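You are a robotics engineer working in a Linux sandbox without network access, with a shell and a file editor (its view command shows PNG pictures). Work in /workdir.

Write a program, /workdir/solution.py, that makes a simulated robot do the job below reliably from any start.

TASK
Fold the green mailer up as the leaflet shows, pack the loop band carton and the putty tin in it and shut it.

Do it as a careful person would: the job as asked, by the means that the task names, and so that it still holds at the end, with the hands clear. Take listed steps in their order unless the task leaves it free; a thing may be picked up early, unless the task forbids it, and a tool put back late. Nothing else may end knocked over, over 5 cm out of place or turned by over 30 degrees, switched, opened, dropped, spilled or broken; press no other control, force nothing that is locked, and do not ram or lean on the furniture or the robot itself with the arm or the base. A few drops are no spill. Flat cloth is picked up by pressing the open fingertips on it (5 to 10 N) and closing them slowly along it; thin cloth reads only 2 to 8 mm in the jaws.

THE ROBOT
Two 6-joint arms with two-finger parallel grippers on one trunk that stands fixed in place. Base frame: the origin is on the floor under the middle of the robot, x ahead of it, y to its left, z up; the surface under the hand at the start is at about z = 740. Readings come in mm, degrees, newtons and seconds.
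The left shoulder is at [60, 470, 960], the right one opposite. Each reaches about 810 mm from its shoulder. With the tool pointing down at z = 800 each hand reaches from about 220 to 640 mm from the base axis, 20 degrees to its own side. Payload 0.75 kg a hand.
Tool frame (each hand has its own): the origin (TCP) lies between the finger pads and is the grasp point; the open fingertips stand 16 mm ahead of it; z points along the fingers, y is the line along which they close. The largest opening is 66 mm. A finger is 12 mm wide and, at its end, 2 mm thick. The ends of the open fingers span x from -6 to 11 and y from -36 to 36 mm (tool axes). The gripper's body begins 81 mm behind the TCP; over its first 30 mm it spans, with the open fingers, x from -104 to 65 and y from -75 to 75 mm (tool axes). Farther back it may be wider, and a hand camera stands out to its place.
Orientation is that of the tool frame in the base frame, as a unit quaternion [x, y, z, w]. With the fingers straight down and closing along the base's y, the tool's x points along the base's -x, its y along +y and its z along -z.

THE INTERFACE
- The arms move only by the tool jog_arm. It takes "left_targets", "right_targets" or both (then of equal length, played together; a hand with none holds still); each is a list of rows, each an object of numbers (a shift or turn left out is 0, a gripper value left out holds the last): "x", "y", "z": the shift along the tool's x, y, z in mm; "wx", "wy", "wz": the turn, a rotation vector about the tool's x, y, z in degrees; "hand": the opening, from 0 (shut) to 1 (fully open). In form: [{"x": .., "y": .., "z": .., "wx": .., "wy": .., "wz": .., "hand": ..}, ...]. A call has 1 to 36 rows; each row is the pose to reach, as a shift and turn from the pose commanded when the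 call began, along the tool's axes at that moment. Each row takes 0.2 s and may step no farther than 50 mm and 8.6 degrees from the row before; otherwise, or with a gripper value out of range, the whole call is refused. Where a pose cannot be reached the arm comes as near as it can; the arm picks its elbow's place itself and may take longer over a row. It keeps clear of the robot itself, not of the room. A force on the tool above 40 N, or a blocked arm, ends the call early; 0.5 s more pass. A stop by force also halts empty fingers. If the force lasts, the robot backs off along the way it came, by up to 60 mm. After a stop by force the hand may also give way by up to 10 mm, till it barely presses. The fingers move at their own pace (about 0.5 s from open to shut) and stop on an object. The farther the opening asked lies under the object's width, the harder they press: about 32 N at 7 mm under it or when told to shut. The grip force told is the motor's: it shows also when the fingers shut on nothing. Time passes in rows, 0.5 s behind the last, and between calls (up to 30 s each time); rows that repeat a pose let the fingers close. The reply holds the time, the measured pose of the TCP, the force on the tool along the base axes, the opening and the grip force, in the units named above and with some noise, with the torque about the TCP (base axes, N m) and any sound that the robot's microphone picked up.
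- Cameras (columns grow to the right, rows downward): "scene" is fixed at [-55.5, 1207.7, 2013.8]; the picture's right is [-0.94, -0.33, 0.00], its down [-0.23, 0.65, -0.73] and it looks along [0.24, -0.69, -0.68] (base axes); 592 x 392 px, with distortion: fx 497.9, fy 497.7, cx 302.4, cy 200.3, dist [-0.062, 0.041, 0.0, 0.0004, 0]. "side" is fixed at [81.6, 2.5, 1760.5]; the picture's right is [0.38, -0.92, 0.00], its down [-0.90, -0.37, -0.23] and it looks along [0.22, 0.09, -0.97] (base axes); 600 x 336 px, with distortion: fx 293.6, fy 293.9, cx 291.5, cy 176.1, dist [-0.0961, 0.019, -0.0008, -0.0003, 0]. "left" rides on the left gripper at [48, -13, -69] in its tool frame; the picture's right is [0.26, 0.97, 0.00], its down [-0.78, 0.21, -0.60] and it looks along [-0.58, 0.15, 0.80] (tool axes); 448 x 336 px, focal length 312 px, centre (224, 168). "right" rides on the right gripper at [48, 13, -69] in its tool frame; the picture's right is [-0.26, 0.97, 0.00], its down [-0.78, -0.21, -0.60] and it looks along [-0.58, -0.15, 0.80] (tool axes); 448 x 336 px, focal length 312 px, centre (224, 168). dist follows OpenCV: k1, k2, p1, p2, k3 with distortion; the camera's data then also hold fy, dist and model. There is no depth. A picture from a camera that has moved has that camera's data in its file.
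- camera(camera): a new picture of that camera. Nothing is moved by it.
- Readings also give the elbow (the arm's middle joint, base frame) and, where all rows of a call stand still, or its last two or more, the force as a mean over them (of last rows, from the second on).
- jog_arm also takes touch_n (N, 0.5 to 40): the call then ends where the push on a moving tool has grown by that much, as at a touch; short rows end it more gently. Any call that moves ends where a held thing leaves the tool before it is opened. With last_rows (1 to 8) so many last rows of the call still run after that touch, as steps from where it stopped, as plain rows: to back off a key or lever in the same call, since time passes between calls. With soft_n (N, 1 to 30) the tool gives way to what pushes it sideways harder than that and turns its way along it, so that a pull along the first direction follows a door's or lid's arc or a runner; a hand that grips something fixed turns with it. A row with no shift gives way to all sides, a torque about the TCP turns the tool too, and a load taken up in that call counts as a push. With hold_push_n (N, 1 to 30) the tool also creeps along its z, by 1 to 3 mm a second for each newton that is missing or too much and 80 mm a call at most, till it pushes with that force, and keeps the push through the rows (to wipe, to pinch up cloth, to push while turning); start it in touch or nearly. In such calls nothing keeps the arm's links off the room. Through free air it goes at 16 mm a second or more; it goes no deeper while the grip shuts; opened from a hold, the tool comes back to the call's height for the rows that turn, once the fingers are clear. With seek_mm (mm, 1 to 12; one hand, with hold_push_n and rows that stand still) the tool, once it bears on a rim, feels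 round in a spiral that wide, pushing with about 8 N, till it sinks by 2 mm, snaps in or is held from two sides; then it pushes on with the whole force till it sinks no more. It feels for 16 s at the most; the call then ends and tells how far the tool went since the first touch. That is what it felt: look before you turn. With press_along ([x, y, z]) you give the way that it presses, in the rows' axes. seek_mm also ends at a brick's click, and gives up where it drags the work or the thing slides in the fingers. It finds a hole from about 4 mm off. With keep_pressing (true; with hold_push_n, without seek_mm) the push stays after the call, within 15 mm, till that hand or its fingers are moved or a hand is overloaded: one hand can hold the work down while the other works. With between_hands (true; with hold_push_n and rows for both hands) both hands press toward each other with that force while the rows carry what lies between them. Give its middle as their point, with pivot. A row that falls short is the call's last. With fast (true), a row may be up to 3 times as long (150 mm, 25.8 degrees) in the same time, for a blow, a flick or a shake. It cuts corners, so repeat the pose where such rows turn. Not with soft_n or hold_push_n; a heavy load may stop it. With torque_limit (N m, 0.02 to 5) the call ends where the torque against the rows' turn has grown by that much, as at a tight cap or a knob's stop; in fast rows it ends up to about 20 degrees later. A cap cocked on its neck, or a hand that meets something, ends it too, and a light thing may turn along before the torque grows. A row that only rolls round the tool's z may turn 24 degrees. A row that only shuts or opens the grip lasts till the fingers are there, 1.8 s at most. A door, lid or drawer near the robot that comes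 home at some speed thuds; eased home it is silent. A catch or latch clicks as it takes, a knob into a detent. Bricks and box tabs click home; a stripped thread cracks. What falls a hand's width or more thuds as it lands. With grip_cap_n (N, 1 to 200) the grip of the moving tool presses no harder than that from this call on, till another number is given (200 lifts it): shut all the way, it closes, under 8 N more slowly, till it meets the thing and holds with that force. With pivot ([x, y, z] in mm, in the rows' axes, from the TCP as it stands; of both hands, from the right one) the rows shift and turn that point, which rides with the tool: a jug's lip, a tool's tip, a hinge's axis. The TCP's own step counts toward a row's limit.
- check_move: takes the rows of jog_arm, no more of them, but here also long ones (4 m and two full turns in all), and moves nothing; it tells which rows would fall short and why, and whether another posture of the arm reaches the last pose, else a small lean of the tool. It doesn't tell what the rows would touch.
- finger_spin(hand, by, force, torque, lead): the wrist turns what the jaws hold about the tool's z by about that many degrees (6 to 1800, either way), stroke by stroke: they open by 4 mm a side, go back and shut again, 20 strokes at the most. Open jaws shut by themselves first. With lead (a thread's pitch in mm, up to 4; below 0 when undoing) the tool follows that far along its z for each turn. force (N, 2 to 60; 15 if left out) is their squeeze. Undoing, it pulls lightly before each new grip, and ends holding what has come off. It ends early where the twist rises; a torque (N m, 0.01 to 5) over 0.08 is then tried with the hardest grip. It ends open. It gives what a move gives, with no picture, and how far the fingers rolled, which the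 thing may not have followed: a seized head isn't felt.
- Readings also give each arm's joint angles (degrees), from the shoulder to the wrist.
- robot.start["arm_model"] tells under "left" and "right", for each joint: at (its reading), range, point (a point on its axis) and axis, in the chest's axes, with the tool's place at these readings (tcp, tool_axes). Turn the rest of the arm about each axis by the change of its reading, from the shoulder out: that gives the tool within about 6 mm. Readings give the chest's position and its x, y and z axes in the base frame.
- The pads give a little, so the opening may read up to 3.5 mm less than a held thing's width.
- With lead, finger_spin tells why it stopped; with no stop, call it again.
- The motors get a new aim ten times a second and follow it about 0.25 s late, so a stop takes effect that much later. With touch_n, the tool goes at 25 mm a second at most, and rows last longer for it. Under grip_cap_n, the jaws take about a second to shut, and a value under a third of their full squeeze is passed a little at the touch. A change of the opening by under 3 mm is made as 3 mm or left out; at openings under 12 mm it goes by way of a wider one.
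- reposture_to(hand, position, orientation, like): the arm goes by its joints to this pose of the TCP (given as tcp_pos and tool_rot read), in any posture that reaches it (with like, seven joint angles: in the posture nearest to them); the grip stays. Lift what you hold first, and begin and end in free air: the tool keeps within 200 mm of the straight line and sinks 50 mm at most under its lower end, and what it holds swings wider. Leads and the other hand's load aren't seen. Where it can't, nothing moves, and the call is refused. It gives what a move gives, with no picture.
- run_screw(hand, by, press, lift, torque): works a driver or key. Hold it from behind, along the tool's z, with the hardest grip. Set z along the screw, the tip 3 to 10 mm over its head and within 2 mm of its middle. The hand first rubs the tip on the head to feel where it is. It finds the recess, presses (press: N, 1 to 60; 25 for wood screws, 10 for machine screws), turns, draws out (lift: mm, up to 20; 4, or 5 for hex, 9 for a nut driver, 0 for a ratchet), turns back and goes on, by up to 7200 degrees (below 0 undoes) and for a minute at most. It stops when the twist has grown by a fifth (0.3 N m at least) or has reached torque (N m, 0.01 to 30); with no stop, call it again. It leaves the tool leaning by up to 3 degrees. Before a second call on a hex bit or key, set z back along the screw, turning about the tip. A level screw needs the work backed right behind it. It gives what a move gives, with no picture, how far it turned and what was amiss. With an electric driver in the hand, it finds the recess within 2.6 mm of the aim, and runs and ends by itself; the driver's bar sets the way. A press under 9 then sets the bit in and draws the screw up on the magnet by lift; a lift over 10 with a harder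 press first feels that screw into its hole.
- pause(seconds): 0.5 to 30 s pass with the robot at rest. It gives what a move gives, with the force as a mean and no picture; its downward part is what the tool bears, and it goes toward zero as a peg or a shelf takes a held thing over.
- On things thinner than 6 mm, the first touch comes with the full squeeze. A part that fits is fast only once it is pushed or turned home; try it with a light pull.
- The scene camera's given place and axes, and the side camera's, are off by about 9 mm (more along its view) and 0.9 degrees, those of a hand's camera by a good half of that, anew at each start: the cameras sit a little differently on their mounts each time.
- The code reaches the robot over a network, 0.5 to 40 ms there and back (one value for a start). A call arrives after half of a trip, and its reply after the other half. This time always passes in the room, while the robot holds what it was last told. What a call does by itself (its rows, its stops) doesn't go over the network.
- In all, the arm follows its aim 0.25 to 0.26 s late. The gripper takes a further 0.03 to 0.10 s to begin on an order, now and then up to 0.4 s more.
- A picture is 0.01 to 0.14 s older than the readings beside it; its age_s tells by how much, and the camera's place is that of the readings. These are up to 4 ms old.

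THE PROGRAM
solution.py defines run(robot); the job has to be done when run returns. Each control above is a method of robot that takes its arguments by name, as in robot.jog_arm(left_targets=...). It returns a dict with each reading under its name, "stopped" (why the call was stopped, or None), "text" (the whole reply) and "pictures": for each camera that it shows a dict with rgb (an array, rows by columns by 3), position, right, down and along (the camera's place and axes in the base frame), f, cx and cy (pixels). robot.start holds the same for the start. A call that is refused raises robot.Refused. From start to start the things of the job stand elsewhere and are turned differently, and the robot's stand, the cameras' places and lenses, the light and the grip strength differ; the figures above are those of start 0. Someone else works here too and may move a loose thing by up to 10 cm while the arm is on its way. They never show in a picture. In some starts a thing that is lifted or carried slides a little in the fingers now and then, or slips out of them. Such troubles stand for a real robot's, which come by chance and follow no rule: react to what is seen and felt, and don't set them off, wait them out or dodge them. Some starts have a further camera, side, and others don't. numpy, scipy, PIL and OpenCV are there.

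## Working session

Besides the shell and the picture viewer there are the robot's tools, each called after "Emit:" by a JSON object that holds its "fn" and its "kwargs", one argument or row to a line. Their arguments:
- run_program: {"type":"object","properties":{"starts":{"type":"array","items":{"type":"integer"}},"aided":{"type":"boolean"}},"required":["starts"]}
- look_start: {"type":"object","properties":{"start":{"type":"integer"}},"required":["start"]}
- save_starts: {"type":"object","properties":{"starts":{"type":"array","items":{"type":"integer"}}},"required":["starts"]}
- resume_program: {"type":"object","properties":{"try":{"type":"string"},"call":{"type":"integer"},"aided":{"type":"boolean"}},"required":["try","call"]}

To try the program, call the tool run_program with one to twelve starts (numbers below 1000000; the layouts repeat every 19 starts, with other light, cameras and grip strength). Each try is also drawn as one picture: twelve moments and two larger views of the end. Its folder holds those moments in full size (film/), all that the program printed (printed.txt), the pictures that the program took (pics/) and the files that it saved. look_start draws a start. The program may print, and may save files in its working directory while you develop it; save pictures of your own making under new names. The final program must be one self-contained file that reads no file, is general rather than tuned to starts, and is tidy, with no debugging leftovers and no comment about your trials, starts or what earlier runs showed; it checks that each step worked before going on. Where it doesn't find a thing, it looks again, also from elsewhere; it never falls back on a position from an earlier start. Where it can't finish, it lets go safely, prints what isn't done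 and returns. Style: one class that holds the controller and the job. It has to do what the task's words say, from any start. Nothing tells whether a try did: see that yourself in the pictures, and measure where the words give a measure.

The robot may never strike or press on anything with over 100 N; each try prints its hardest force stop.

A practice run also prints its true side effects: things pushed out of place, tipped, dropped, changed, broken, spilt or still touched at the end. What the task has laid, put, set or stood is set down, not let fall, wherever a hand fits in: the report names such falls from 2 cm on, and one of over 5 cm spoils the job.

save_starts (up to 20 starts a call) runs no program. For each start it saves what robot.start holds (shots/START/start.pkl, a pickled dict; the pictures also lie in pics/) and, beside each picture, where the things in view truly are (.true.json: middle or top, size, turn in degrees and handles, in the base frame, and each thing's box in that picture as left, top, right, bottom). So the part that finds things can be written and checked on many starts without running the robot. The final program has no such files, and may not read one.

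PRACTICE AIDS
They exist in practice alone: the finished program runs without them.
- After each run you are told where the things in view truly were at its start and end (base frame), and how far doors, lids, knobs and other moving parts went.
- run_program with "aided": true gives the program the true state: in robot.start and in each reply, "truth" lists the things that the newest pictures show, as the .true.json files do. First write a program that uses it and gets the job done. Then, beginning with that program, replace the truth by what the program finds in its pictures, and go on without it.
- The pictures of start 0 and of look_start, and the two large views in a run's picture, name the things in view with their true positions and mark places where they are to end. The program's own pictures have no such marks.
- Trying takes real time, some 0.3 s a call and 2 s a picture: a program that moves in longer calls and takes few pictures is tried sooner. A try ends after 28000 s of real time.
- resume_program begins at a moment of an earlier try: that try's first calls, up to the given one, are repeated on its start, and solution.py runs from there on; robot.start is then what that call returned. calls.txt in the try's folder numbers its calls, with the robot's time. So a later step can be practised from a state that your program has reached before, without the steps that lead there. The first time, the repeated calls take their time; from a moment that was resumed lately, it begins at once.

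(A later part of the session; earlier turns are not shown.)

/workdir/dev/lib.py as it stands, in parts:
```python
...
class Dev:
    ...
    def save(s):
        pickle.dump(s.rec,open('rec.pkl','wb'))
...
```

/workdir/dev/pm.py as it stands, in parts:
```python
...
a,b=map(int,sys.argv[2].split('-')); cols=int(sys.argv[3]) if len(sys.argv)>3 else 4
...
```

```bash
cd /workdir && ls runs/087_start370/pics | grep png | tr '\n' ' '; grep -n -E "camera|reposture" runs/087_start370/calls.txt | cut -c1-60 | tail -60 | tr '\n' ';'
```

```text
000_left.png 000_right.png 000_scene.png 000_side.png 004_scene.png 005_side.png 007_left.png 010_left.png 012_left.png 015_left.png 017_left.png 020_left.png 022_left.png 025_left.png 029_right.png 031_right.png 034_right.png 036_right.png 039_right.png 041_right.png 044_right.png 046_right.png 050_left.png 053_left.png 055_left.png 057_left.png 060_left.png 072_left.png 074_left.png 081_left.png 085_left.png 093_left.png 095_right.png 097_right.png 100_right.png 102_right.png 104_right.png 107_right.png 122_right.png 125_left.png 126_right.png 134_left.png 135_right.png 143_left.png 144_right.png 188_left.png 189_right.png 228_left.png 229_right.png 238_left.png 254_left.png 258_left.png 259_right.png 267_right.png 283_right.png 301_right.png 326_left.png 327_right.png 334_left.png 350_left.png 374_left.png 375_right.png 379_left.png 381_left.png 390_left.png 392_left.png 401_left.png 403_left.png 413_left.png 415_left.png 424_left.png 426_left.png 435_left.png 437_left.png 450_left.png 451_right.png 454_left.png 456_left.png 458_left.png 467_left.png 469_left.png 479_left.png 481_left.png 490_left.png 492_left.png 501_left.png 503_left.png 512_left.png 515_left.png 527_left.png 528_right.png 531_left.png 533_left.png 535_left.png 544_left.png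 546_left.png 556_left.png 558_left.png 567_left.png 569_left.png 578_left.png 580_left.png 589_left.png 592_left.png 604_left.png 605_right.png 608_left.png 610_left.png 612_left.png 621_left.png 623_left.png 633_left.png 635_left.png 644_left.png 646_left.png 655_left.png 657_left.png 666_left.png 668_left.png 681_left.png 682_right.png 685_left.png 387:387 748.9 s camera;389:389 751.2 s camera;397:397 760.8 s reposture_to;398:398 761.6 s reposture_to;401:401 766.7 s camera;402:402 766.7 s camera;405:405 773.3 s camera;407:407 775.6 s camera;409:409 778.0 s camera;418:418 788.7 s camera;420:420 791.1 s camera;429:429 801.8 s camera;431:431 804.1 s camera;440:440 814.9 s camera;442:442 817.3 s camera;451:451 828.2 s camera;453:453 830.6 s camera;462:462 841.4 s camera;464:464 843.8 s camera;472:472 853.3 s reposture_to;473:473 854.0 s reposture_to;476:476 859.2 s camera;477:477 859.3 s camera;480:480 865.9 s camera;482:482 868.3 s camera;484:484 870.7 s camera;493:493 881.6 s camera;495:495 884.0 s camera;504:504 894.8 s camera;506:506 897.1 s camera;515:515 907.9 s camera;517:517 910.3 s camera;526:526 921.0 s camera;528:528 923.4 s camera;537:537 934.2 s camera;539:539 936.5 s camera;547:547 946.1 s reposture_to;548:548 946.8 s reposture_to;551:551 952.0 s camera;552:552 952.0 s camera;555:555 958.7 s camera;557:557 961.0 s camera;559:559 963.4 s camera;568:568 974.2 s camera;570:570 976.6 s camera;579:579 987.3 s camera;581:581 989.7 s camera;590:590 1000.4 s camera;592:592 1002.8 s camera;601:601 1013.9 s camera;603:603 1016.3 s camera;612:612 1027.0 s camera;614:614 1029.4 s camera;622:622 1038.9 s reposture_to;623:623 1039.6 s reposture_to;626:626 1044.8 s camera;627:627 1044.8 s camera;630:630 1051.5 s camera;631:631 1052.6 s reposture_to;632:632 1053.3 s reposture_to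;
```

```bash
cd /workdir && cat dev/pm.py | head -30; python3 dev/pm.py 87:370 050-095 4 dev/a.png; python3 dev/pm.py 87:370 375-458 4 dev/b.png
```

```text
import sys,glob
from PIL import Image,ImageDraw
n,st=sys.argv[1].split(':'); r=glob.glob(f'/workdir/runs/{int(n):03d}_start{st}')[0]
a,b=map(int,sys.argv[2].split('-')); cols=int(sys.argv[3]) if len(sys.argv)>3 else 4
fs=[f for f in sorted(glob.glob(r+'/pics/*.png')) if a<=int(f.split('/')[-1][:3])<=b]
W,H=448,336; M=Image.new('RGB',(W*cols,H*((len(fs)+cols-1)//cols)))
for k,f in enumerate(fs):
    im=Image.open(f).convert('RGB').resize((W,H)).rotate(180); ImageDraw.Draw(im).text((3,3),f.split('/')[-1],fill=(255,0,0)); M.paste(im,((k%cols)*W,(k//cols)*H))
M.save('/workdir/dev/'+(sys.argv[4] if len(sys.argv)>4 else 'a')+'.png')Traceback (most recent call last):
  File "/workdir/dev/pm.py", line 9, in <module>
    M.save('/workdir/dev/'+(sys.argv[4] if len(sys.argv)>4 else 'a')+'.png')
    ~~~~~~^^^^^^^^^^^^^^^^^^^^^^^^^^^^^^^^^^^^^^^^^^^^^^^^^^^^^^^^^^^^^^^^^^
    fp = builtins.open(filename, "w+b")
FileNotFoundError: [Errno 2] No such file or directory: '/workdir/dev/dev/a.png.png'
Traceback (most recent call last):
  File "/workdir/dev/pm.py", line 9, in <module>
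    M.save('/workdir/dev/'+(sys.argv[4] if len(sys.argv)>4 else 'a')+'.png')
    ~~~~~~^^^^^^^^^^^^^^^^^^^^^^^^^^^^^^^^^^^^^^^^^^^^^^^^^^^^^^^^^^^^^^^^^^
FileNotFoundError: [Errno 2] No such file or directory: '/workdir/dev/dev/b.png.png'
```

```bash
cd /workdir && python3 dev/pm.py 87:370 050-095 4 a; python3 dev/pm.py 87:370 379-426 4 b
```

```text
(no output)
```

View /workdir/dev/a.png

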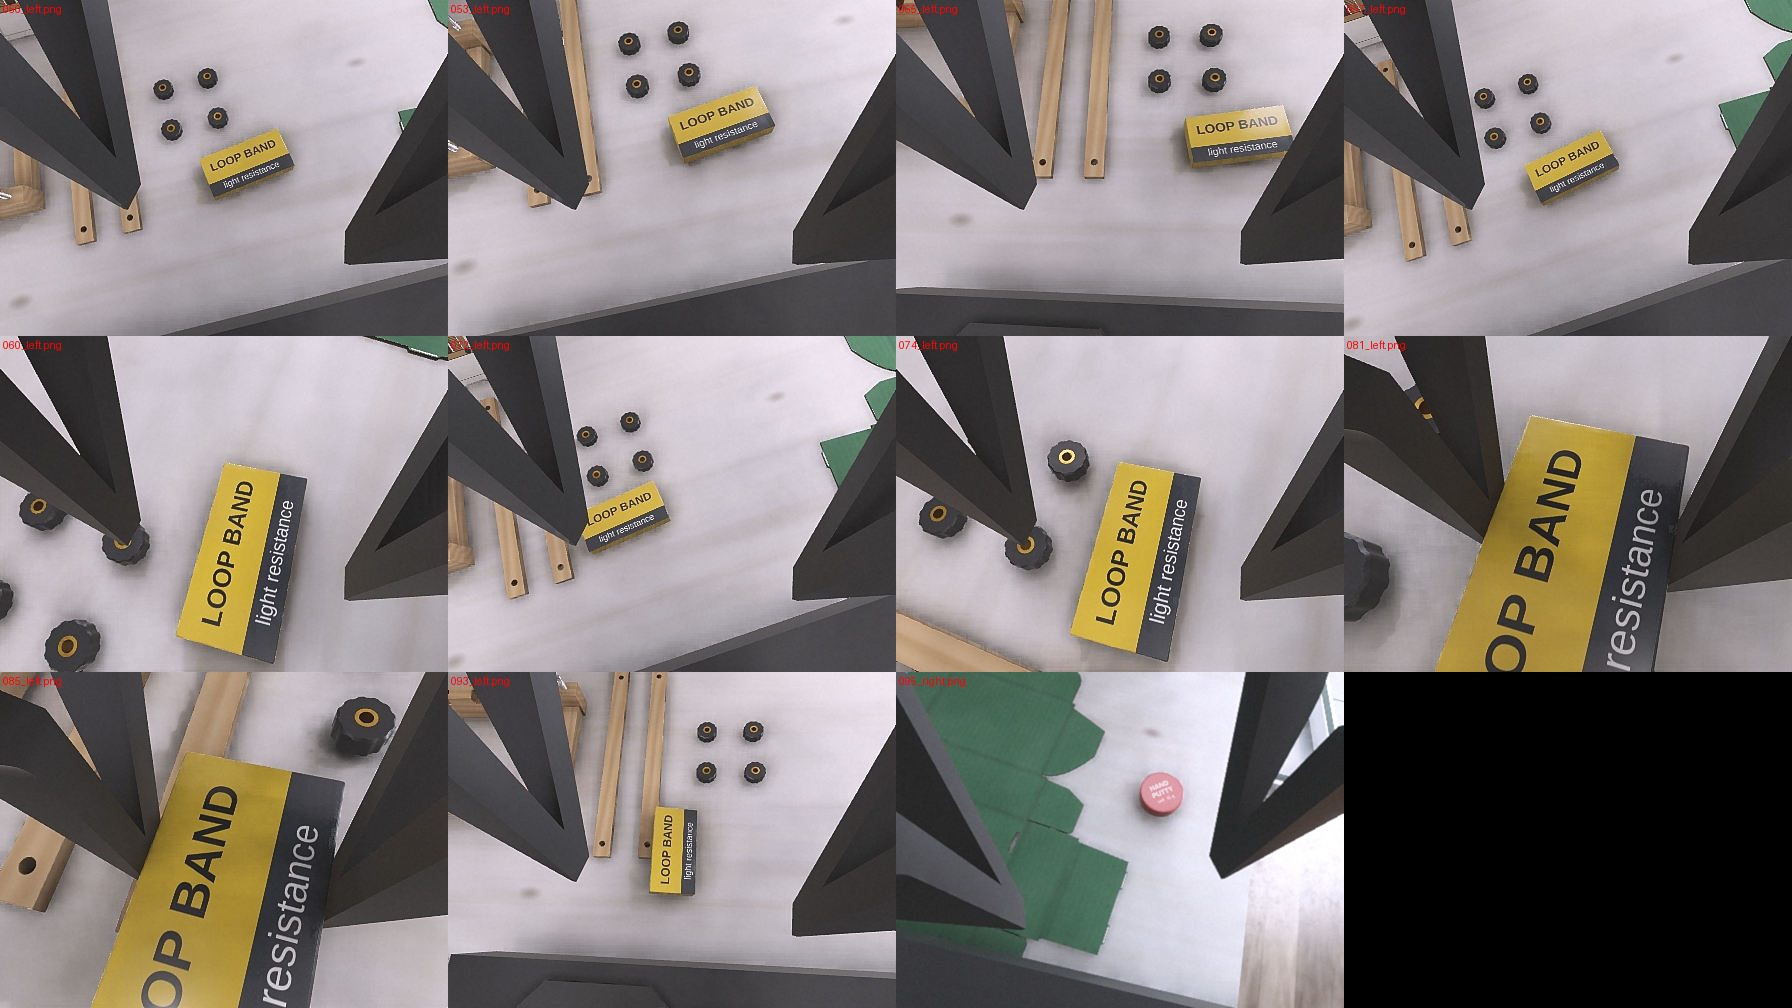

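View /workdir/dev/b.png

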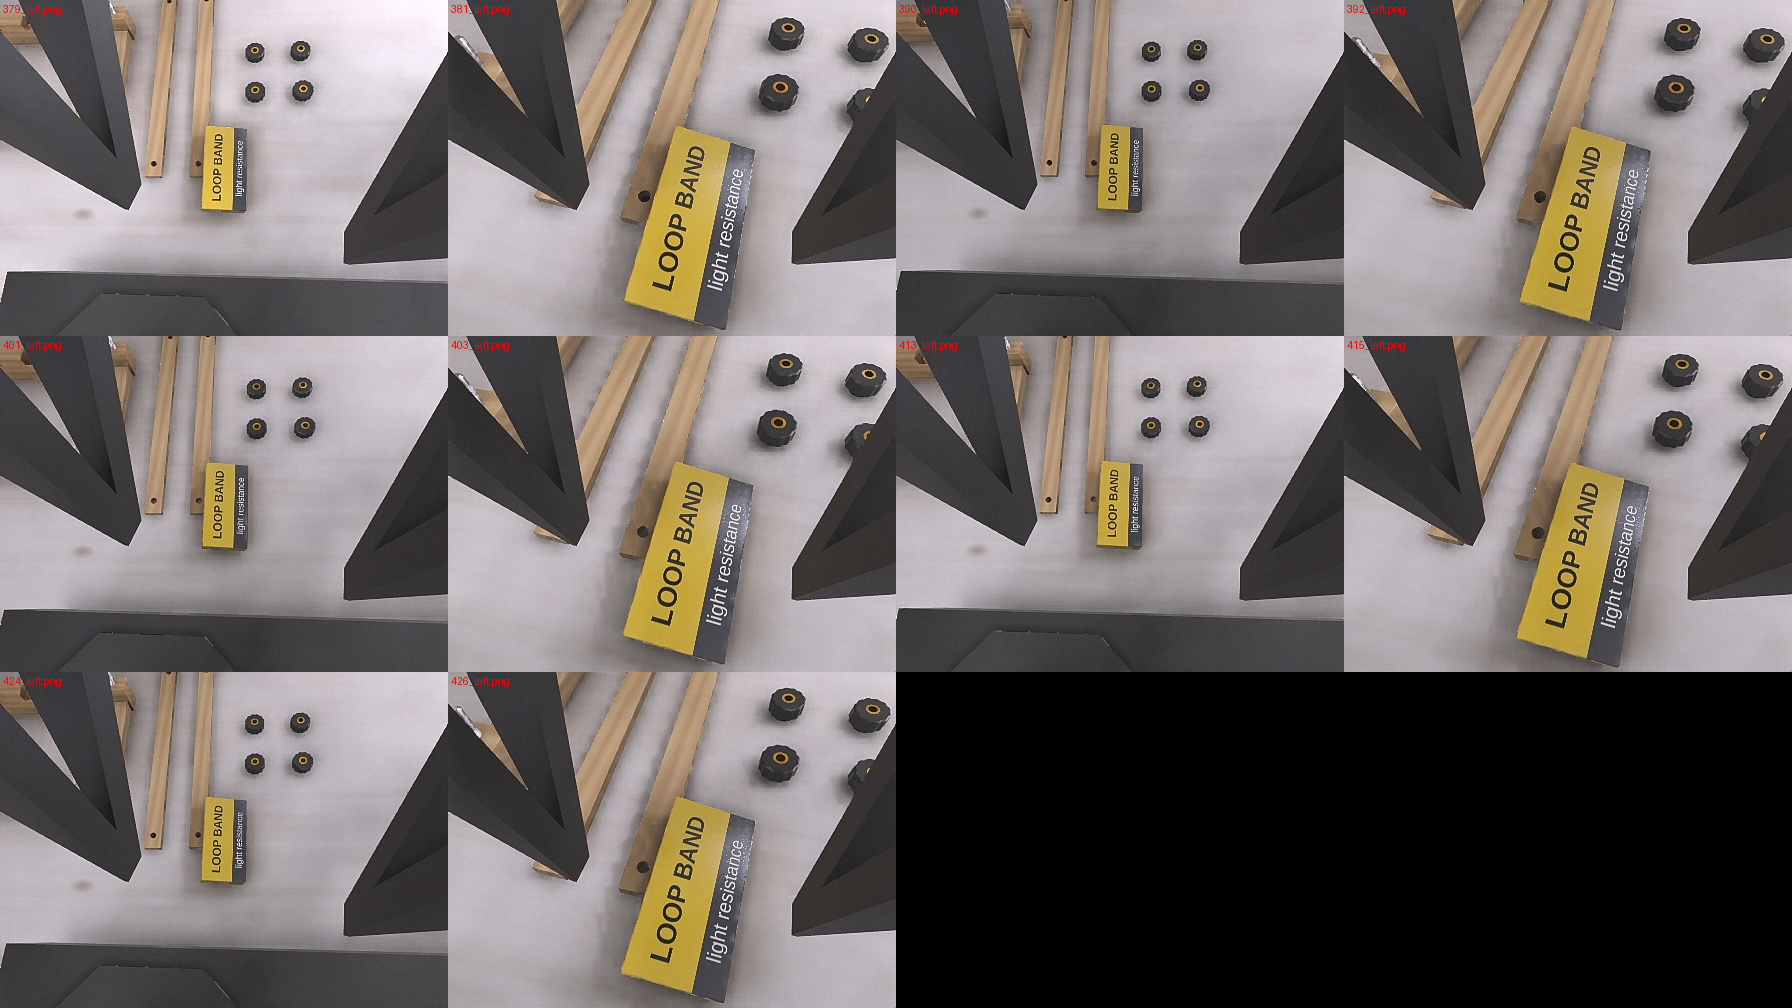

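```bash
cd /workdir && cat > dev/t36.py <<'EOF'
import glob,sys,numpy as np,cv2
from PIL import Image,ImageDraw
runs=sorted(glob.glob('runs/087_*')+glob.glob('runs/082_*'))[int(sys.argv[1]):int(sys.argv[2])]
tiles=[]
for r in runs:
    fs=[f for f in sorted(glob.glob(r+'/pics/*_left.png')) if 48<=int(f.split('/')[-1][:3])<=56]
    if not fs: continue
    f=fs[min(1,len(fs)-1)]
    im=np.array(Image.open(f).convert('RGB'))
    L=np.log(cv2.GaussianBlur(im.astype(float),(0,0),0.7)+10)
    c=L[120:216,170:280].reshape(-1,3); br=c[c.mean(1)>np.percentile(c.mean(1),50)]
    d=L-np.median(br,0)
    luma=np.abs(d).max(2)>0.5; chroma=np.ptp(d,axis=2)>float(sys.argv[3])
    o=im.copy(); o[chroma]=(0,0,255); o[luma]=(255,0,255)
    t=Image.fromarray(np.hstack([im,o])).resize((448,168)); ImageDraw.Draw(t).text((3,3),r[5:]+f[-13:-4],fill=(255,0,0)); tiles.append(t)
M=Image.new('RGB',(448*4,168*((len(tiles)+3)//4)))
for k,t in enumerate(tiles): M.paste(t,((k%4)*448,(k//4)*168))
M.save('dev/a.png')
EOF
python3 dev/t36.py 0 24 0.15; grep -h "clutter" runs/08[0-3]_*/log.txt runs/06[5-9]_*/log.txt runs/07*/log.txt 2>/dev/null | cut -c1-170 | awk '{$1="";print}' | sort | uniq -c | sort -rn | head -40
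```

```text
     64  clutter {(588, np.float64(-258.0)): np.float64(0.0)}
     23  clutter {(290, np.float64(362.0)): np.float64(0.0)}
      2  clutter {(290, np.float64(362.0)): np.float64(0.15904761904761905), (290, np.float64(420.0)): np.float64(0.0)}
      1  clutter {(588, np.float64(-258.0)): np.float64(0.15637860082304528), (285, np.float64(-325.0)): np.float64(0.04938271604938271), (588, np.float64(-310.0)): np.float64(
      1  clutter {(588, np.float64(-258.0)): np.float64(0.1289437585733882), (285, np.float64(-325.0)): np.float64(0.1262002743484225), (588, np.float64(-310.0)): np.float64(0.
      1  clutter {(588, np.float64(-258.0)): np.float64(0.12482853223593965), (285, np.float64(-325.0)): np.float64(0.11934156378600823), (588, np.float64(-310.0)): np.float64(
      1  clutter {(588, np.float64(-258.0)): np.float64(0.04526748971193416), (285, np.float64(-325.0)): np.float64(0.06035665294924554), (588, np.float64(-310.0)): np.float64(
      1  clutter {(588, np.float64(-258.0)): np.float64(0.0438957475994513), (285, np.float64(-325.0)): np.float64(0.0644718792866941), (588, np.float64(-310.0)): np.float64(0.
      1  clutter {(588, np.float64(-258.0)): np.float64(0.0438957475994513), (285, np.float64(-325.0)): np.float64(0.06172839506172839), (588, np.float64(-310.0)): np.float64(0
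      1  clutter {(588, np.float64(-258.0)): np.float64(0.0438957475994513), (285, np.float64(-325.0)): np.float64(0.053497942386831275), (588, np.float64(-310.0)): np.float64(
      1  clutter {(588, np.float64(-258.0)): np.float64(0.04252400548696845), (285, np.float64(-325.0)): np.float64(0.05898491083676269), (588, np.float64(-310.0)): np.float64(
      1  clutter {(588, np.float64(-258.0)): np.float64(0.038408779149519894), (285, np.float64(-325.0)): np.float64(0.06584362139917696), (588, np.float64(-310.0)): np.float64
      1  clutter {(588, np.float64(-258.0)): np.float64(0.03566529492455418), (285, np.float64(-325.0)): np.float64(0.36899862825788754), (588, np.float64(-310.0)): np.float64(
      1  clutter {(588, np.float64(-258.0)): np.float64(0.03017832647462277), (285, np.float64(-325.0)): np.float64(0.40054869684499317), (588, np.float64(-310.0)): np.float64(
      1  clutter {(290, np.float64(362.0)): np.float64(0.3438095238095238), (290, np.float64(420.0)): np.float64(0.02857142857142857), (260, np.float64(345.0)): np.float64(0.23
      1  clutter {(290, np.float64(362.0)): np.float64(0.3323809523809524), (290, np.float64(420.0)): np.float64(0.039047619047619046), (260, np.float64(345.0)): np.float64(0.2
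      1  clutter {(290, np.float64(362.0)): np.float64(0.3323809523809524), (290, np.float64(420.0)): np.float64(0.030476190476190476), (260, np.float64(345.0)): np.float64(0.2
      1  clutter {(290, np.float64(362.0)): np.float64(0.32761904761904764), (290, np.float64(420.0)): np.float64(0.03428571428571429), (260, np.float64(345.0)): np.float64(0.2
      1  clutter {(290, np.float64(362.0)): np.float64(0.3076190476190476), (290, np.float64(420.0)): np.float64(0.035238095238095235), (260, np.float64(345.0)): np.float64(0.2
      1  clutter {(290, np.float64(362.0)): np.float64(0.29904761904761906), (290, np.float64(420.0)): np.float64(0.06857142857142857), (260, np.float64(345.0)): np.float64(0.0
      1  clutter {(290, np.float64(362.0)): np.float64(0.2866666666666667), (290, np.float64(420.0)): np.float64(0.06190476190476191), (260, np.float64(345.0)): np.float64(0.06
      1  clutter {(290, np.float64(362.0)): np.float64(0.28476190476190477), (290, np.float64(420.0)): np.float64(0.06761904761904762), (260, np.float64(345.0)): np.float64(0.0
      1  clutter {(290, np.float64(362.0)): np.float64(0.28285714285714286), (290, np.float64(420.0)): np.float64(0.05142857142857143), (260, np.float64(345.0)): np.float64(0.0
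      1  clutter {(290, np.float64(362.0)): np.float64(0.28095238095238095), (290, np.float64(420.0)): np.float64(0.06857142857142857), (260, np.float64(345.0)): np.float64(0.0
      1  clutter {(290, np.float64(362.0)): np.float64(0.28095238095238095), (290, np.float64(420.0)): np.float64(0.05333333333333334), (260, np.float64(345.0)): np.float64(0.0
      1  clutter {(290, np.float64(362.0)): np.float64(0.2542857142857143), (290, np.float64(420.0)): np.float64(0.023809523809523808), (260, np.float64(345.0)): np.float64(0.1
      1  clutter {(290, np.float64(362.0)): np.float64(0.25142857142857145), (290, np.float64(420.0)): np.float64(0.012380952380952381), (260, np.float64(345.0)): np.float64(0.
      1  clutter {(290, np.float64(362.0)): np.float64(0.24857142857142858), (290, np.float64(420.0)): np.float64(0.007619047619047619)}
      1  clutter {(290, np.float64(362.0)): np.float64(0.18761904761904763), (290, np.float64(420.0)): np.float64(0.011428571428571429), (260, np.float64(345.0)): np.float64(0.
      1  clutter {(290, np.float64(362.0)): np.float64(0.17904761904761904), (290, np.float64(420.0)): np.float64(0.006666666666666667)}
      1  clutter {(290, np.float64(362.0)): np.float64(0.1657142857142857), (290, np.float64(420.0)): np.float64(0.03142857142857143), (260, np.float64(345.0)): np.float64(0.21
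      1  clutter {(290, np.float64(362.0)): np.float64(0.15333333333333332), (290, np.float64(420.0)): np.float64(0.0)}
      1  clutter {(290, np.float64(362.0)): np.float64(0.06857142857142857), (290, np.float64(420.0)): np.float64(0.0)}
      1  clutter {(290, np.float64(362.0)): np.float64(0.06571428571428571), (290, np.float64(420.0)): np.float64(0.0)}
      1  clutter {(290, np.float64(362.0)): np.float64(0.05047619047619047), (290, np.float64(420.0)): np.float64(0.0)}
      1  clutter {(290, np.float64(362.0)): np.float64(0.049523809523809526), (290, np.float64(420.0)): np.float64(0.0)}
      1  clutter {(290, np.float64(362.0)): np.float64(0.04666666666666667), (290, np.float64(420.0)): np.float64(0.0)}
      1  clutter {(290, np.float64(362.0)): np.float64(0.04380952380952381), (290, np.float64(420.0)): np.float64(0.0)}
      1  clutter {(290, np.float64(362.0)): np.float64(0.0419047619047619), (290, np.float64(420.0)): np.float64(0.0)}
      1  clutter {(290, np.float64(362.0)): np.float64(0.02666666666666667), (290, np.float64(420.0)): np.float64(0.0)}
```

View /workdir/dev/a.png

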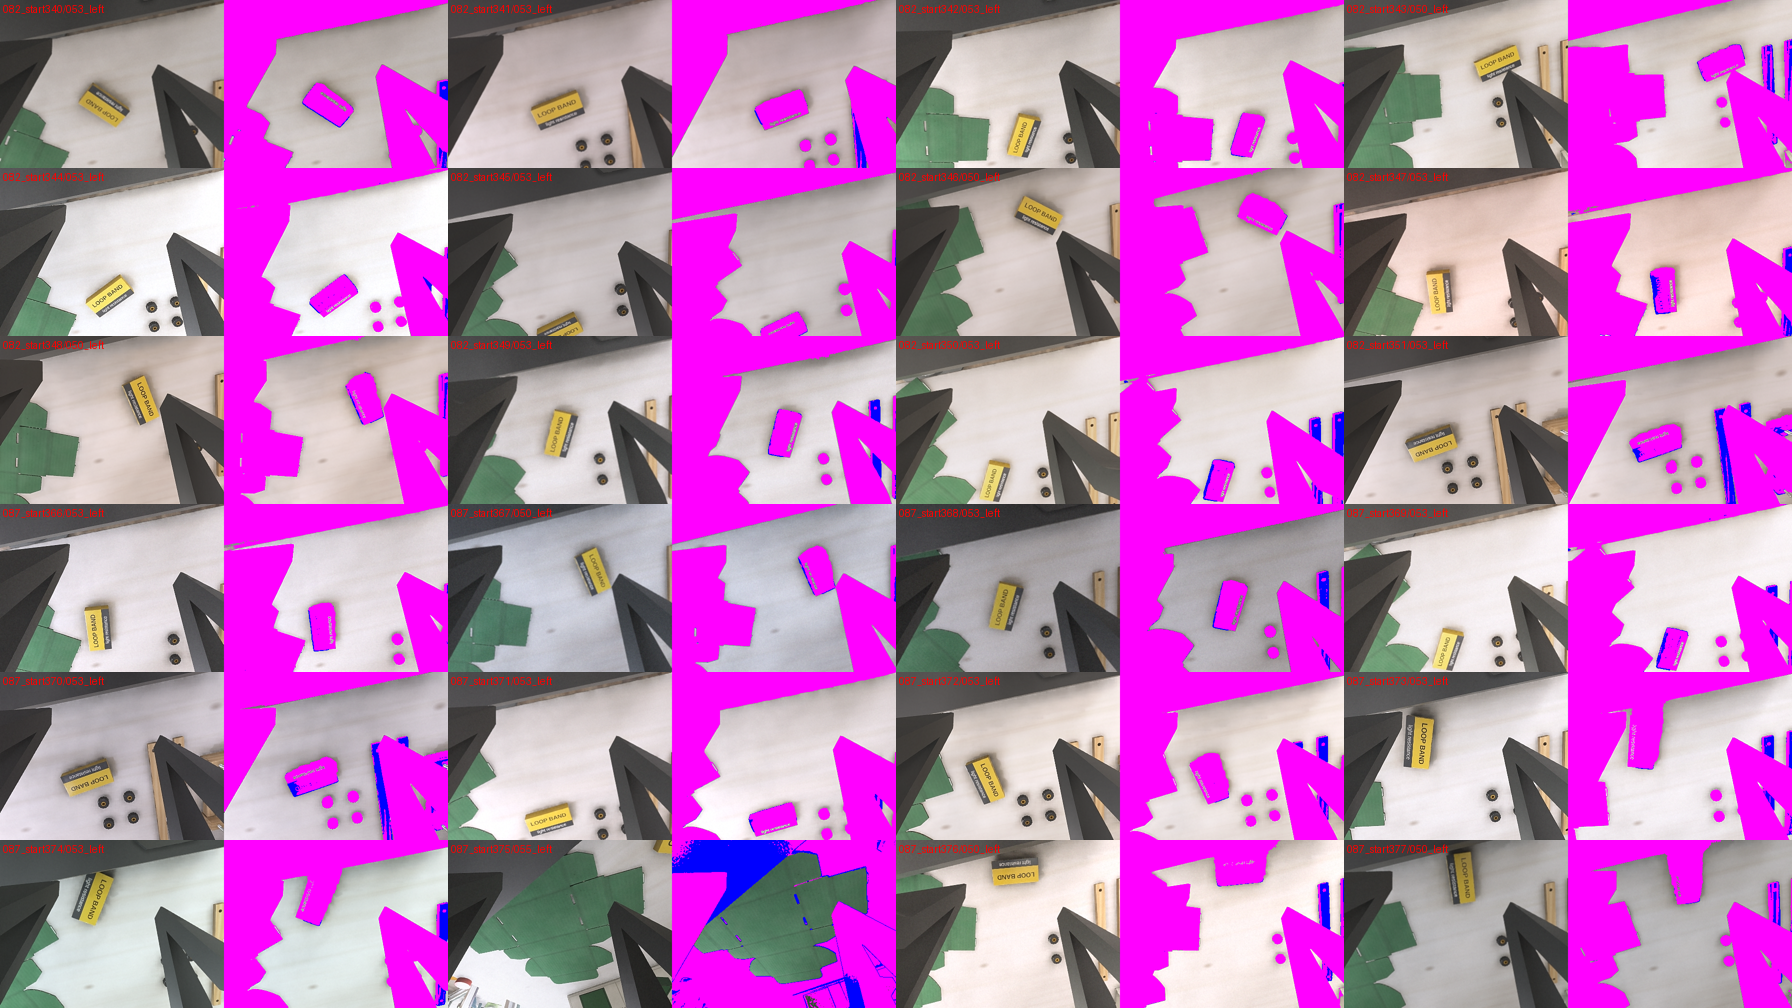

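```bash
cd /workdir && cat dev/mk2.sh dev/go.sh; cat dev/stress1.py | head -40; cat dev/h.py | head -30; grep -h "clutter" runs/08[0-3]_*/log.txt runs/06[5-9]_*/log.txt runs/07*/log.txt 2>/dev/null | grep "588" | grep "285" | sed 's/np.float64//g' | cut -c1-170; grep -n "^def sample" -A8 src/a_head.py; grep -n "^def project" -A10 src/a_head.py
```

```text
#!/bin/sh
cd /workdir; cat src/*.py dev/d.py dev/clash.py "$@" > solution.py; python3 -m py_compile solution.py
#!/bin/sh
# dev/go.sh [RUN SNAP] [STOP]
cd /workdir
if [ $# -ge 2 ]; then echo "RESUME=('$1','$2'); STOP='$3'"; else echo "RESUME=None; STOP='$1'"; fi > dev/cfg.py
sh dev/mk2.sh dev/h.py dev/job.py dev/cfg.py
def main(d):
    d.hide=(); start(d,'081_start320','left'); d.hide=tuple(TN.values()); d.tag='stress'
    # put the tin behind the lid
    d.attempt(lambda: setdown(d,TIN,(581,-167)))
    # two bad grips of the carton: as if it had been moved along its length after the last look
    errs=[45,-30,10]; orig=d.spot_item; grip=Dev.item_grip
    real_move=d.move
    def bad_grip(item,place,tilt,gap=OPENING):
        f=sys._getframe(1)
        if f.f_code.co_name=='take' and 'seen' in f.f_locals and f.f_locals.get('peeked') is None and item is CARTON and errs and d.fresh:
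            d.fresh=False; e=errs.pop(0); d.note('BAD',e); place=place+np.append(e*turn(place[3]*Z)[:,0],0)
        return grip(item,place,tilt,gap)
    def spot(item,pic):
        d.fresh=sys._getframe(1).f_code.co_name=='take'; return orig(item,pic)
    d.spot_item=spot; d.item_grip=bad_grip; d.fresh=False
    d.pack_both(); d.snap('packed'); d.park()
import sys
def setdown(d,item,spot,spins=None):
    goals=[np.array([*spot,TABLE,s]) for s in (spins or range(0,360,item.alike))]
    b=d.angles['back']; route=d.route
    d.route=lambda hand,goal:[p._replace(p=np.append(p.p[:2],TABLE+25)) for p in (d.aim[hand],goal)]
    try: d.carry(item,lambda hand:goals)
    finally: d.route=route
TN={'front':'FW','back':'BW','lid':'L','flap':'TF'}
for _h in HANDS:
    for _a,_b in (('front ear','FE'),('back ear','BE'),('wall','OW'),('rim','WT'),('lining','IW'),('wing','LW')): TN[_h+' '+_a]=_h[0].upper()+_b
def sync(d):
    d.shot('side'); d.note('sync',d.tbox-d.box,d.tsum()); d.box=d.tbox.copy(); d.angles={k:d.ta.get(v,0.) for k,v in TN.items()}
def wait(d,s): d.reading=d.robot.pause(seconds=s); d.note('waited',d.tsum())
def _located(s,ranges,share):
    s.tsum(); off=s.__dict__.get('off',0)
    s.note('LOC',fmt(s.box),'d',fmt(s.box-s.tbox-off,1) if s.tbox is not None else '','sh',share,' '.join(f"{TN[k]}={s.angles[k]:.0f}({s.ta.get(TN[k],0):.0f})" for k in s.angles if k in ranges or abs(s.angles[k]-s.ta.get(TN[k],0))>5))
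Dev.located=_located
def start(d,run,name):
    d.clicks=0; d.restore(run,name); d.loud=False
    if not isinstance(d.__dict__.get('angles'),dict) or 'front' not in d.angles: d.angles=dict.fromkeys(TN,0.)
_mr=MailerPacker.motor_rows
def _motor_rows(s,hand,poses):
    worst=min((min(g for g in card_gap(s,p,s.angles) if g[1]!='finger') for p in poses[::2]+poses[-1:]))
    hh=min(hand_gap(p,s.aim[OTHER[hand]]) for p in poses[-1:])
    if worst[0]<2 and s.loud: s.note('  CLASH',hand,*worst)
    return _mr(s,hand,poses)


_ts=Dev.tsum
def _tsum(s):
    t=_ts(s); return ' '.join(w for w in t.split() if ':' not in w or abs(float(w.split(':')[1]))>2)
Dev.tsum=_tsum
def _tsum2(s):
    t=_ts(s); return ' '.join(w for w in t.split() if ':' not in w or w.split(':')[0] not in s.__dict__.get('hide',()) and abs(float(w.split(':')[1]))>2)
Dev.tsum=_tsum2
def _titem(s,item):
    for x in s.truth or []:
73 clutter {(588, (-258.0)): (0.0438957475994513), (285, (-325.0)): (0.06172839506172839), (588, (-310.0)): (0.0823045267489712)}
73 clutter {(588, (-258.0)): (0.0438957475994513), (285, (-325.0)): (0.053497942386831275), (588, (-310.0)): (0.08093278463648834)}
74 clutter {(588, (-258.0)): (0.038408779149519894), (285, (-325.0)): (0.06584362139917696), (588, (-310.0)): (0.0877914951989026)}
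74 clutter {(588, (-258.0)): (0.04252400548696845), (285, (-325.0)): (0.05898491083676269), (588, (-310.0)): (0.0850480109739369)}
94 clutter {(588, (-258.0)): (0.03017832647462277), (285, (-325.0)): (0.40054869684499317), (588, (-310.0)): (0.00411522633744856)}
69 clutter {(588, (-258.0)): (0.12482853223593965), (285, (-325.0)): (0.11934156378600823), (588, (-310.0)): (0.0)}
85 clutter {(588, (-258.0)): (0.0438957475994513), (285, (-325.0)): (0.0644718792866941), (588, (-310.0)): (0.08641975308641975)}
69 clutter {(588, (-258.0)): (0.1289437585733882), (285, (-325.0)): (0.1262002743484225), (588, (-310.0)): (0.0)}
73 clutter {(588, (-258.0)): (0.04526748971193416), (285, (-325.0)): (0.06035665294924554), (588, (-310.0)): (0.08093278463648834)}
71 clutter {(588, (-258.0)): (0.03566529492455418), (285, (-325.0)): (0.36899862825788754), (588, (-310.0)): (0.024691358024691357)}
69 clutter {(588, (-258.0)): (0.15637860082304528), (285, (-325.0)): (0.04938271604938271), (588, (-310.0)): (0.0)}
264:def sample(image, pixels, outside=0.0):
265-    return ndimage.map_coordinates(image, [pixels[..., 1], pixels[..., 0]], order=1, cval=outside)
266-
267-
268-def chroma(rgb):
269-    return rgb.astype(np.float32) @ np.float32([-0.5, 1, -0.5])
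270-
271-
272-def greenness(rgb):
239:def project(picture, place, axes, points):
240-    """The pixels of points, for a camera at place with the axes right, down and along as columns."""
241-    d = (points - place) @ axes
242-    x, y = np.moveaxis(d[..., :2] / np.maximum(d[..., 2:], 1.0), -1, 0)
243-    if 'dist' in picture:
244-        k1, k2, p1, p2, k3 = picture['dist']
245-        r = np.minimum(x * x + y * y, 3)
246-        gain = 1 + k1 * r + k2 * r * r + k3 * r ** 3
247-        x, y = x * gain + 2 * p1 * x * y + p2 * (r + 2 * x * x), y * gain + p1 * (r + 2 * y * y) + 2 * p2 * x * y
248-    return np.stack([picture['f'] * x + picture['cx'], picture.get('fy', picture['f']) * y + picture['cy']], -1)
249-
```

```bash
cd /workdir && grep -l -E "clutter.*588.*285" runs/*/log.txt | while read f; do n=${f##*start}; n=${n%/log.txt}; echo "$f layout $((n%19)) $(grep -E -m1 'look putty' $f | cut -c1-90) $(grep -E -m1 'clutter.*588.*285' $f | sed 's/np.float64//g; s/\([0-9]\.[0-9][0-9][0-9]\)[0-9]*/\1/g' | cut -c1-120)"; done
```

```text
runs/065_start9/log.txt layout 9 88 look putty tin 398.68,-367.53,740.00,0.00 0.83 T 398,-368,749 y-52 t0 94 clutter {(588, (-258.0)): (0.030), (285, (-325.0)): (0.400), (588, (-310.0)): (0.004)}
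runs/066_start13/log.txt layout 13 63 look putty tin 537.43,-244.90,740.00,0.00 0.67 T 533,-242,749 y-162 t0 69 clutter {(588, (-258.0)): (0.124), (285, (-325.0)): (0.119), (588, (-310.0)): (0.0)}
runs/066_start18/log.txt layout 18 77 look putty tin 565.35,-257.61,740.00,0.00 0.49 T 562,-261,749 y-169 t0 85 clutter {(588, (-258.0)): (0.043), (285, (-325.0)): (0.064), (588, (-310.0)): (0.086)}
runs/067_start13/log.txt layout 13 63 look putty tin 536.19,-244.08,740.00,0.00 0.67 T 533,-242,749 y-162 t0 69 clutter {(588, (-258.0)): (0.128), (285, (-325.0)): (0.126), (588, (-310.0)): (0.0)}
runs/067_start18/log.txt layout 18 65 look putty tin 565.78,-257.18,740.00,0.00 0.47 T 562,-261,749 y-169 t0 73 clutter {(588, (-258.0)): (0.045), (285, (-325.0)): (0.060), (588, (-310.0)): (0.080)}
runs/068_start47/log.txt layout 9 65 look putty tin 400.10,-369.01,740.00,0.00 0.93 T 398,-368,749 y-52 t0 71 clutter {(588, (-258.0)): (0.035), (285, (-325.0)): (0.368), (588, (-310.0)): (0.024)}
runs/068_start51/log.txt layout 13 63 look putty tin 538.90,-244.77,740.00,0.00 0.66 T 533,-242,749 y-162 t0 69 clutter {(588, (-258.0)): (0.156), (285, (-325.0)): (0.049), (588, (-310.0)): (0.0)}
runs/080_start303/log.txt layout 18 65 look putty tin 564.63,-257.83,740.00,0.00 0.51 T 562,-261,749 y-169 t0 73 clutter {(588, (-258.0)): (0.043), (285, (-325.0)): (0.061), (588, (-310.0)): (0.082)}
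runs/081_start322/log.txt layout 18 65 look putty tin 567.14,-256.80,740.00,0.00 0.51 T 562,-261,749 y-169 t0 73 clutter {(588, (-258.0)): (0.043), (285, (-325.0)): (0.053), (588, (-310.0)): (0.080)}
runs/083_start341/log.txt layout 18 66 look putty tin 565.44,-258.20,740.00,0.00 0.51 T 562,-261,749 y-169 t0 74 clutter {(588, (-258.0)): (0.038), (285, (-325.0)): (0.065), (588, (-310.0)): (0.087)}
runs/083_start360/log.txt layout 18 66 look putty tin 566.50,-257.33,740.00,0.00 0.57 T 562,-261,749 y-169 t0 74 clutter {(588, (-258.0)): (0.042), (285, (-325.0)): (0.058), (588, (-310.0)): (0.085)}
```

```bash
cd /workdir && grep -h -E "look putty|clutter.*588" runs/081_start322/log.txt runs/068_start47/log.txt runs/068_start51/log.txt | cut -c1-60 | head -20; python3 dev/pm.py 81:322 062-078 4 a; python3 dev/pm.py 68:47 064-076 4 b;  python3 dev/pm.py 68:51 062-074 4 c; python3 - <<'EOF'
from PIL import Image
ims=[Image.open(f'/workdir/dev/{k}.png') for k in 'abc']
M=Image.new('RGB',(ims[0].width,sum(i.height for i in ims))); y=0
for i in ims: M.paste(i,(0,y)); y+=i.height
M.save('/workdir/dev/a.png'); print(M.size)
EOF
```

```text
65 look putty tin 567.14,-256.80,740.00,0.00 0.51 T 562,-261
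67 look putty tin 562.77,-257.66,740.00,0.00 0.78 T 562,-261
73 clutter {(588, np.float64(-258.0)): np.float64(0.04389574
75 look putty tin 563.78,-258.08,740.00,0.00 0.82 T 562,-261
88 look putty tin 591.21,-258.19,740.00,0.00 0.91 T 589,-262
338 look putty tin 590.85,-258.83,740.00,0.00 0.90 T 589,-26
358 look putty tin 393.49,-44.95,743.00,0.00 0.62 T 397,-46,
65 look putty tin 400.10,-369.01,740.00,0.00 0.93 T 398,-368
71 clutter {(588, np.float64(-258.0)): np.float64(0.03566529
73 look putty tin 400.68,-369.24,740.00,0.00 0.81 T 398,-368
86 look putty tin 591.74,-309.92,740.00,0.00 0.95 T 591,-309
332 look putty tin 591.97,-309.63,740.00,0.00 0.96 T 591,-30
352 look putty tin 388.96,-42.52,743.00,0.00 0.60 T 391,-41,
63 look putty tin 538.90,-244.77,740.00,0.00 0.66 T 533,-242
69 clutter {(588, np.float64(-258.0)): np.float64(0.15637860
71 look putty tin 537.37,-246.19,740.00,0.00 0.75 T 533,-242
84 look putty tin 590.43,-309.73,740.00,0.00 0.90 T 587,-306
310 look putty tin 590.91,-309.38,740.00,0.00 0.87 T 587,-30
330 look putty tin 408.53,-21.88,743.00,0.00 0.52 T 394,-26,
332 look putty tin 397.80,-29.61,743.00,0.00 0.59 T 394,-26,
(1792, 1008)
```

View /workdir/dev/a.png

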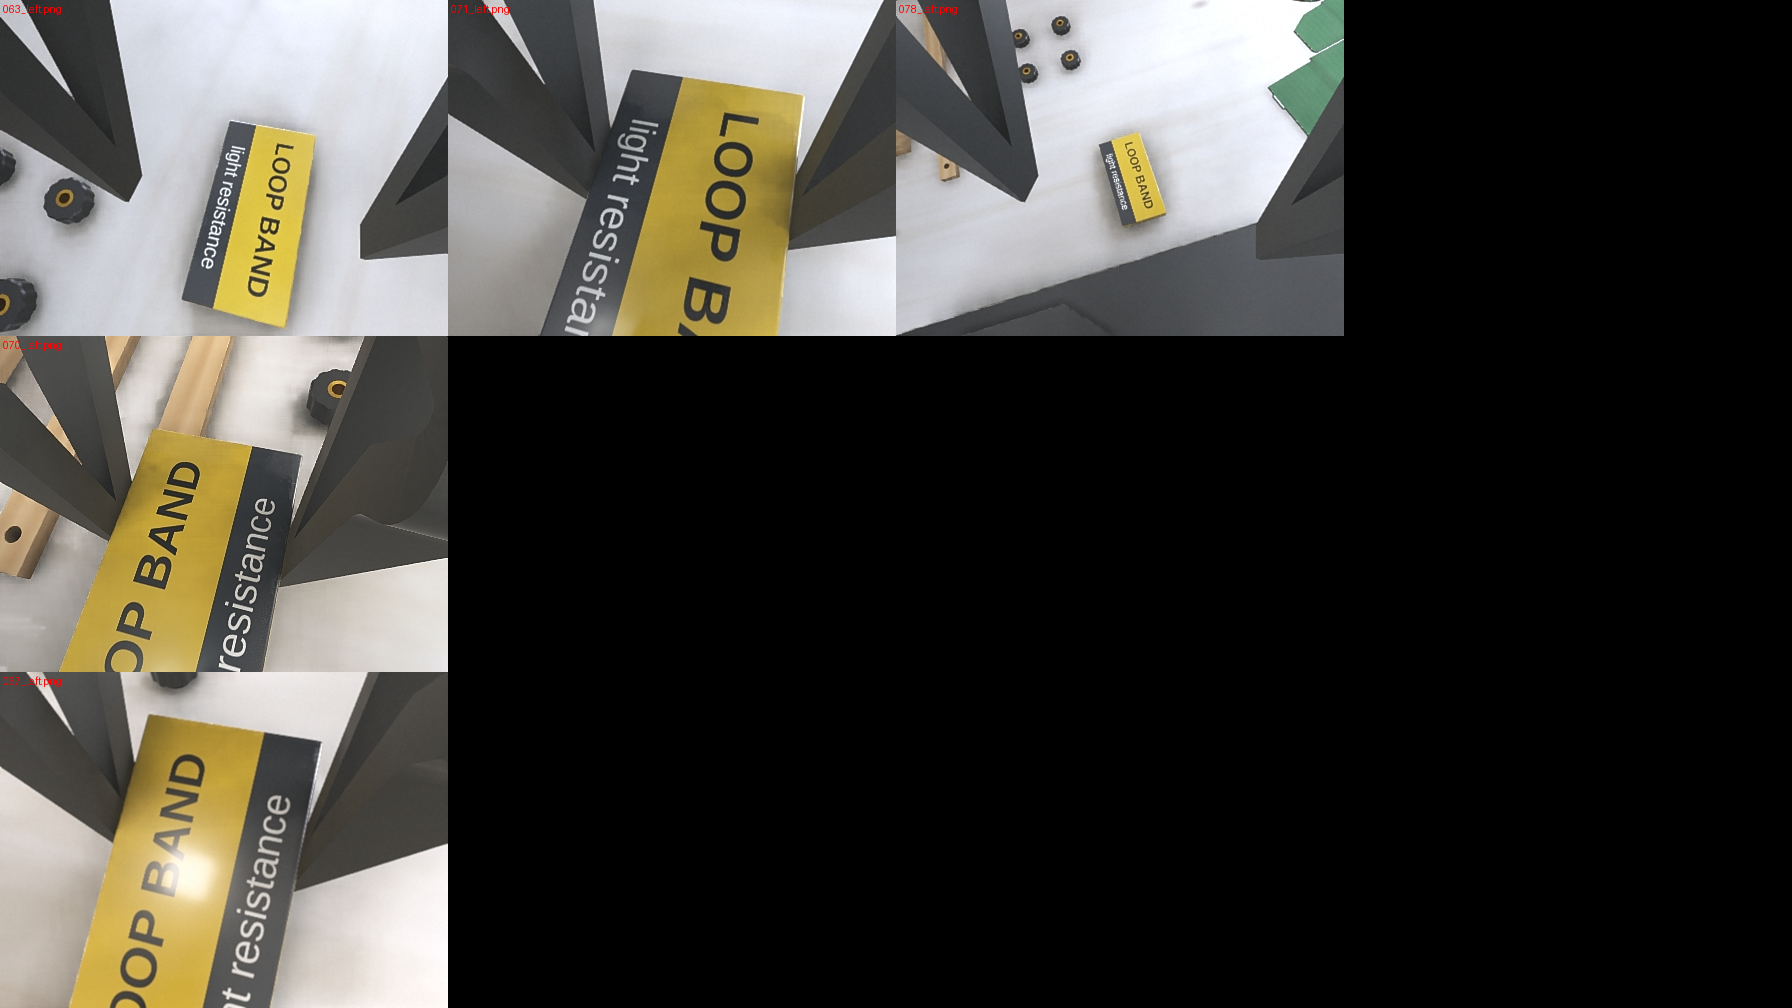

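```bash
cd /workdir && python3 dev/pm.py 81:322 079-092 4 a; python3 dev/pm.py 68:47 078-088 4 b;  python3 dev/pm.py 68:51 076-086 4 c; python3 - <<'EOF'
from PIL import Image
ims=[Image.open(f'/workdir/dev/{k}.png') for k in 'abc']
M=Image.new('RGB',(ims[0].width,sum(i.height for i in ims))); y=0
for i in ims: M.paste(i,(0,y)); y+=i.height
M.save('/workdir/dev/a.png'); print(M.size)
EOF
```

```text
(1792, 1680)
```

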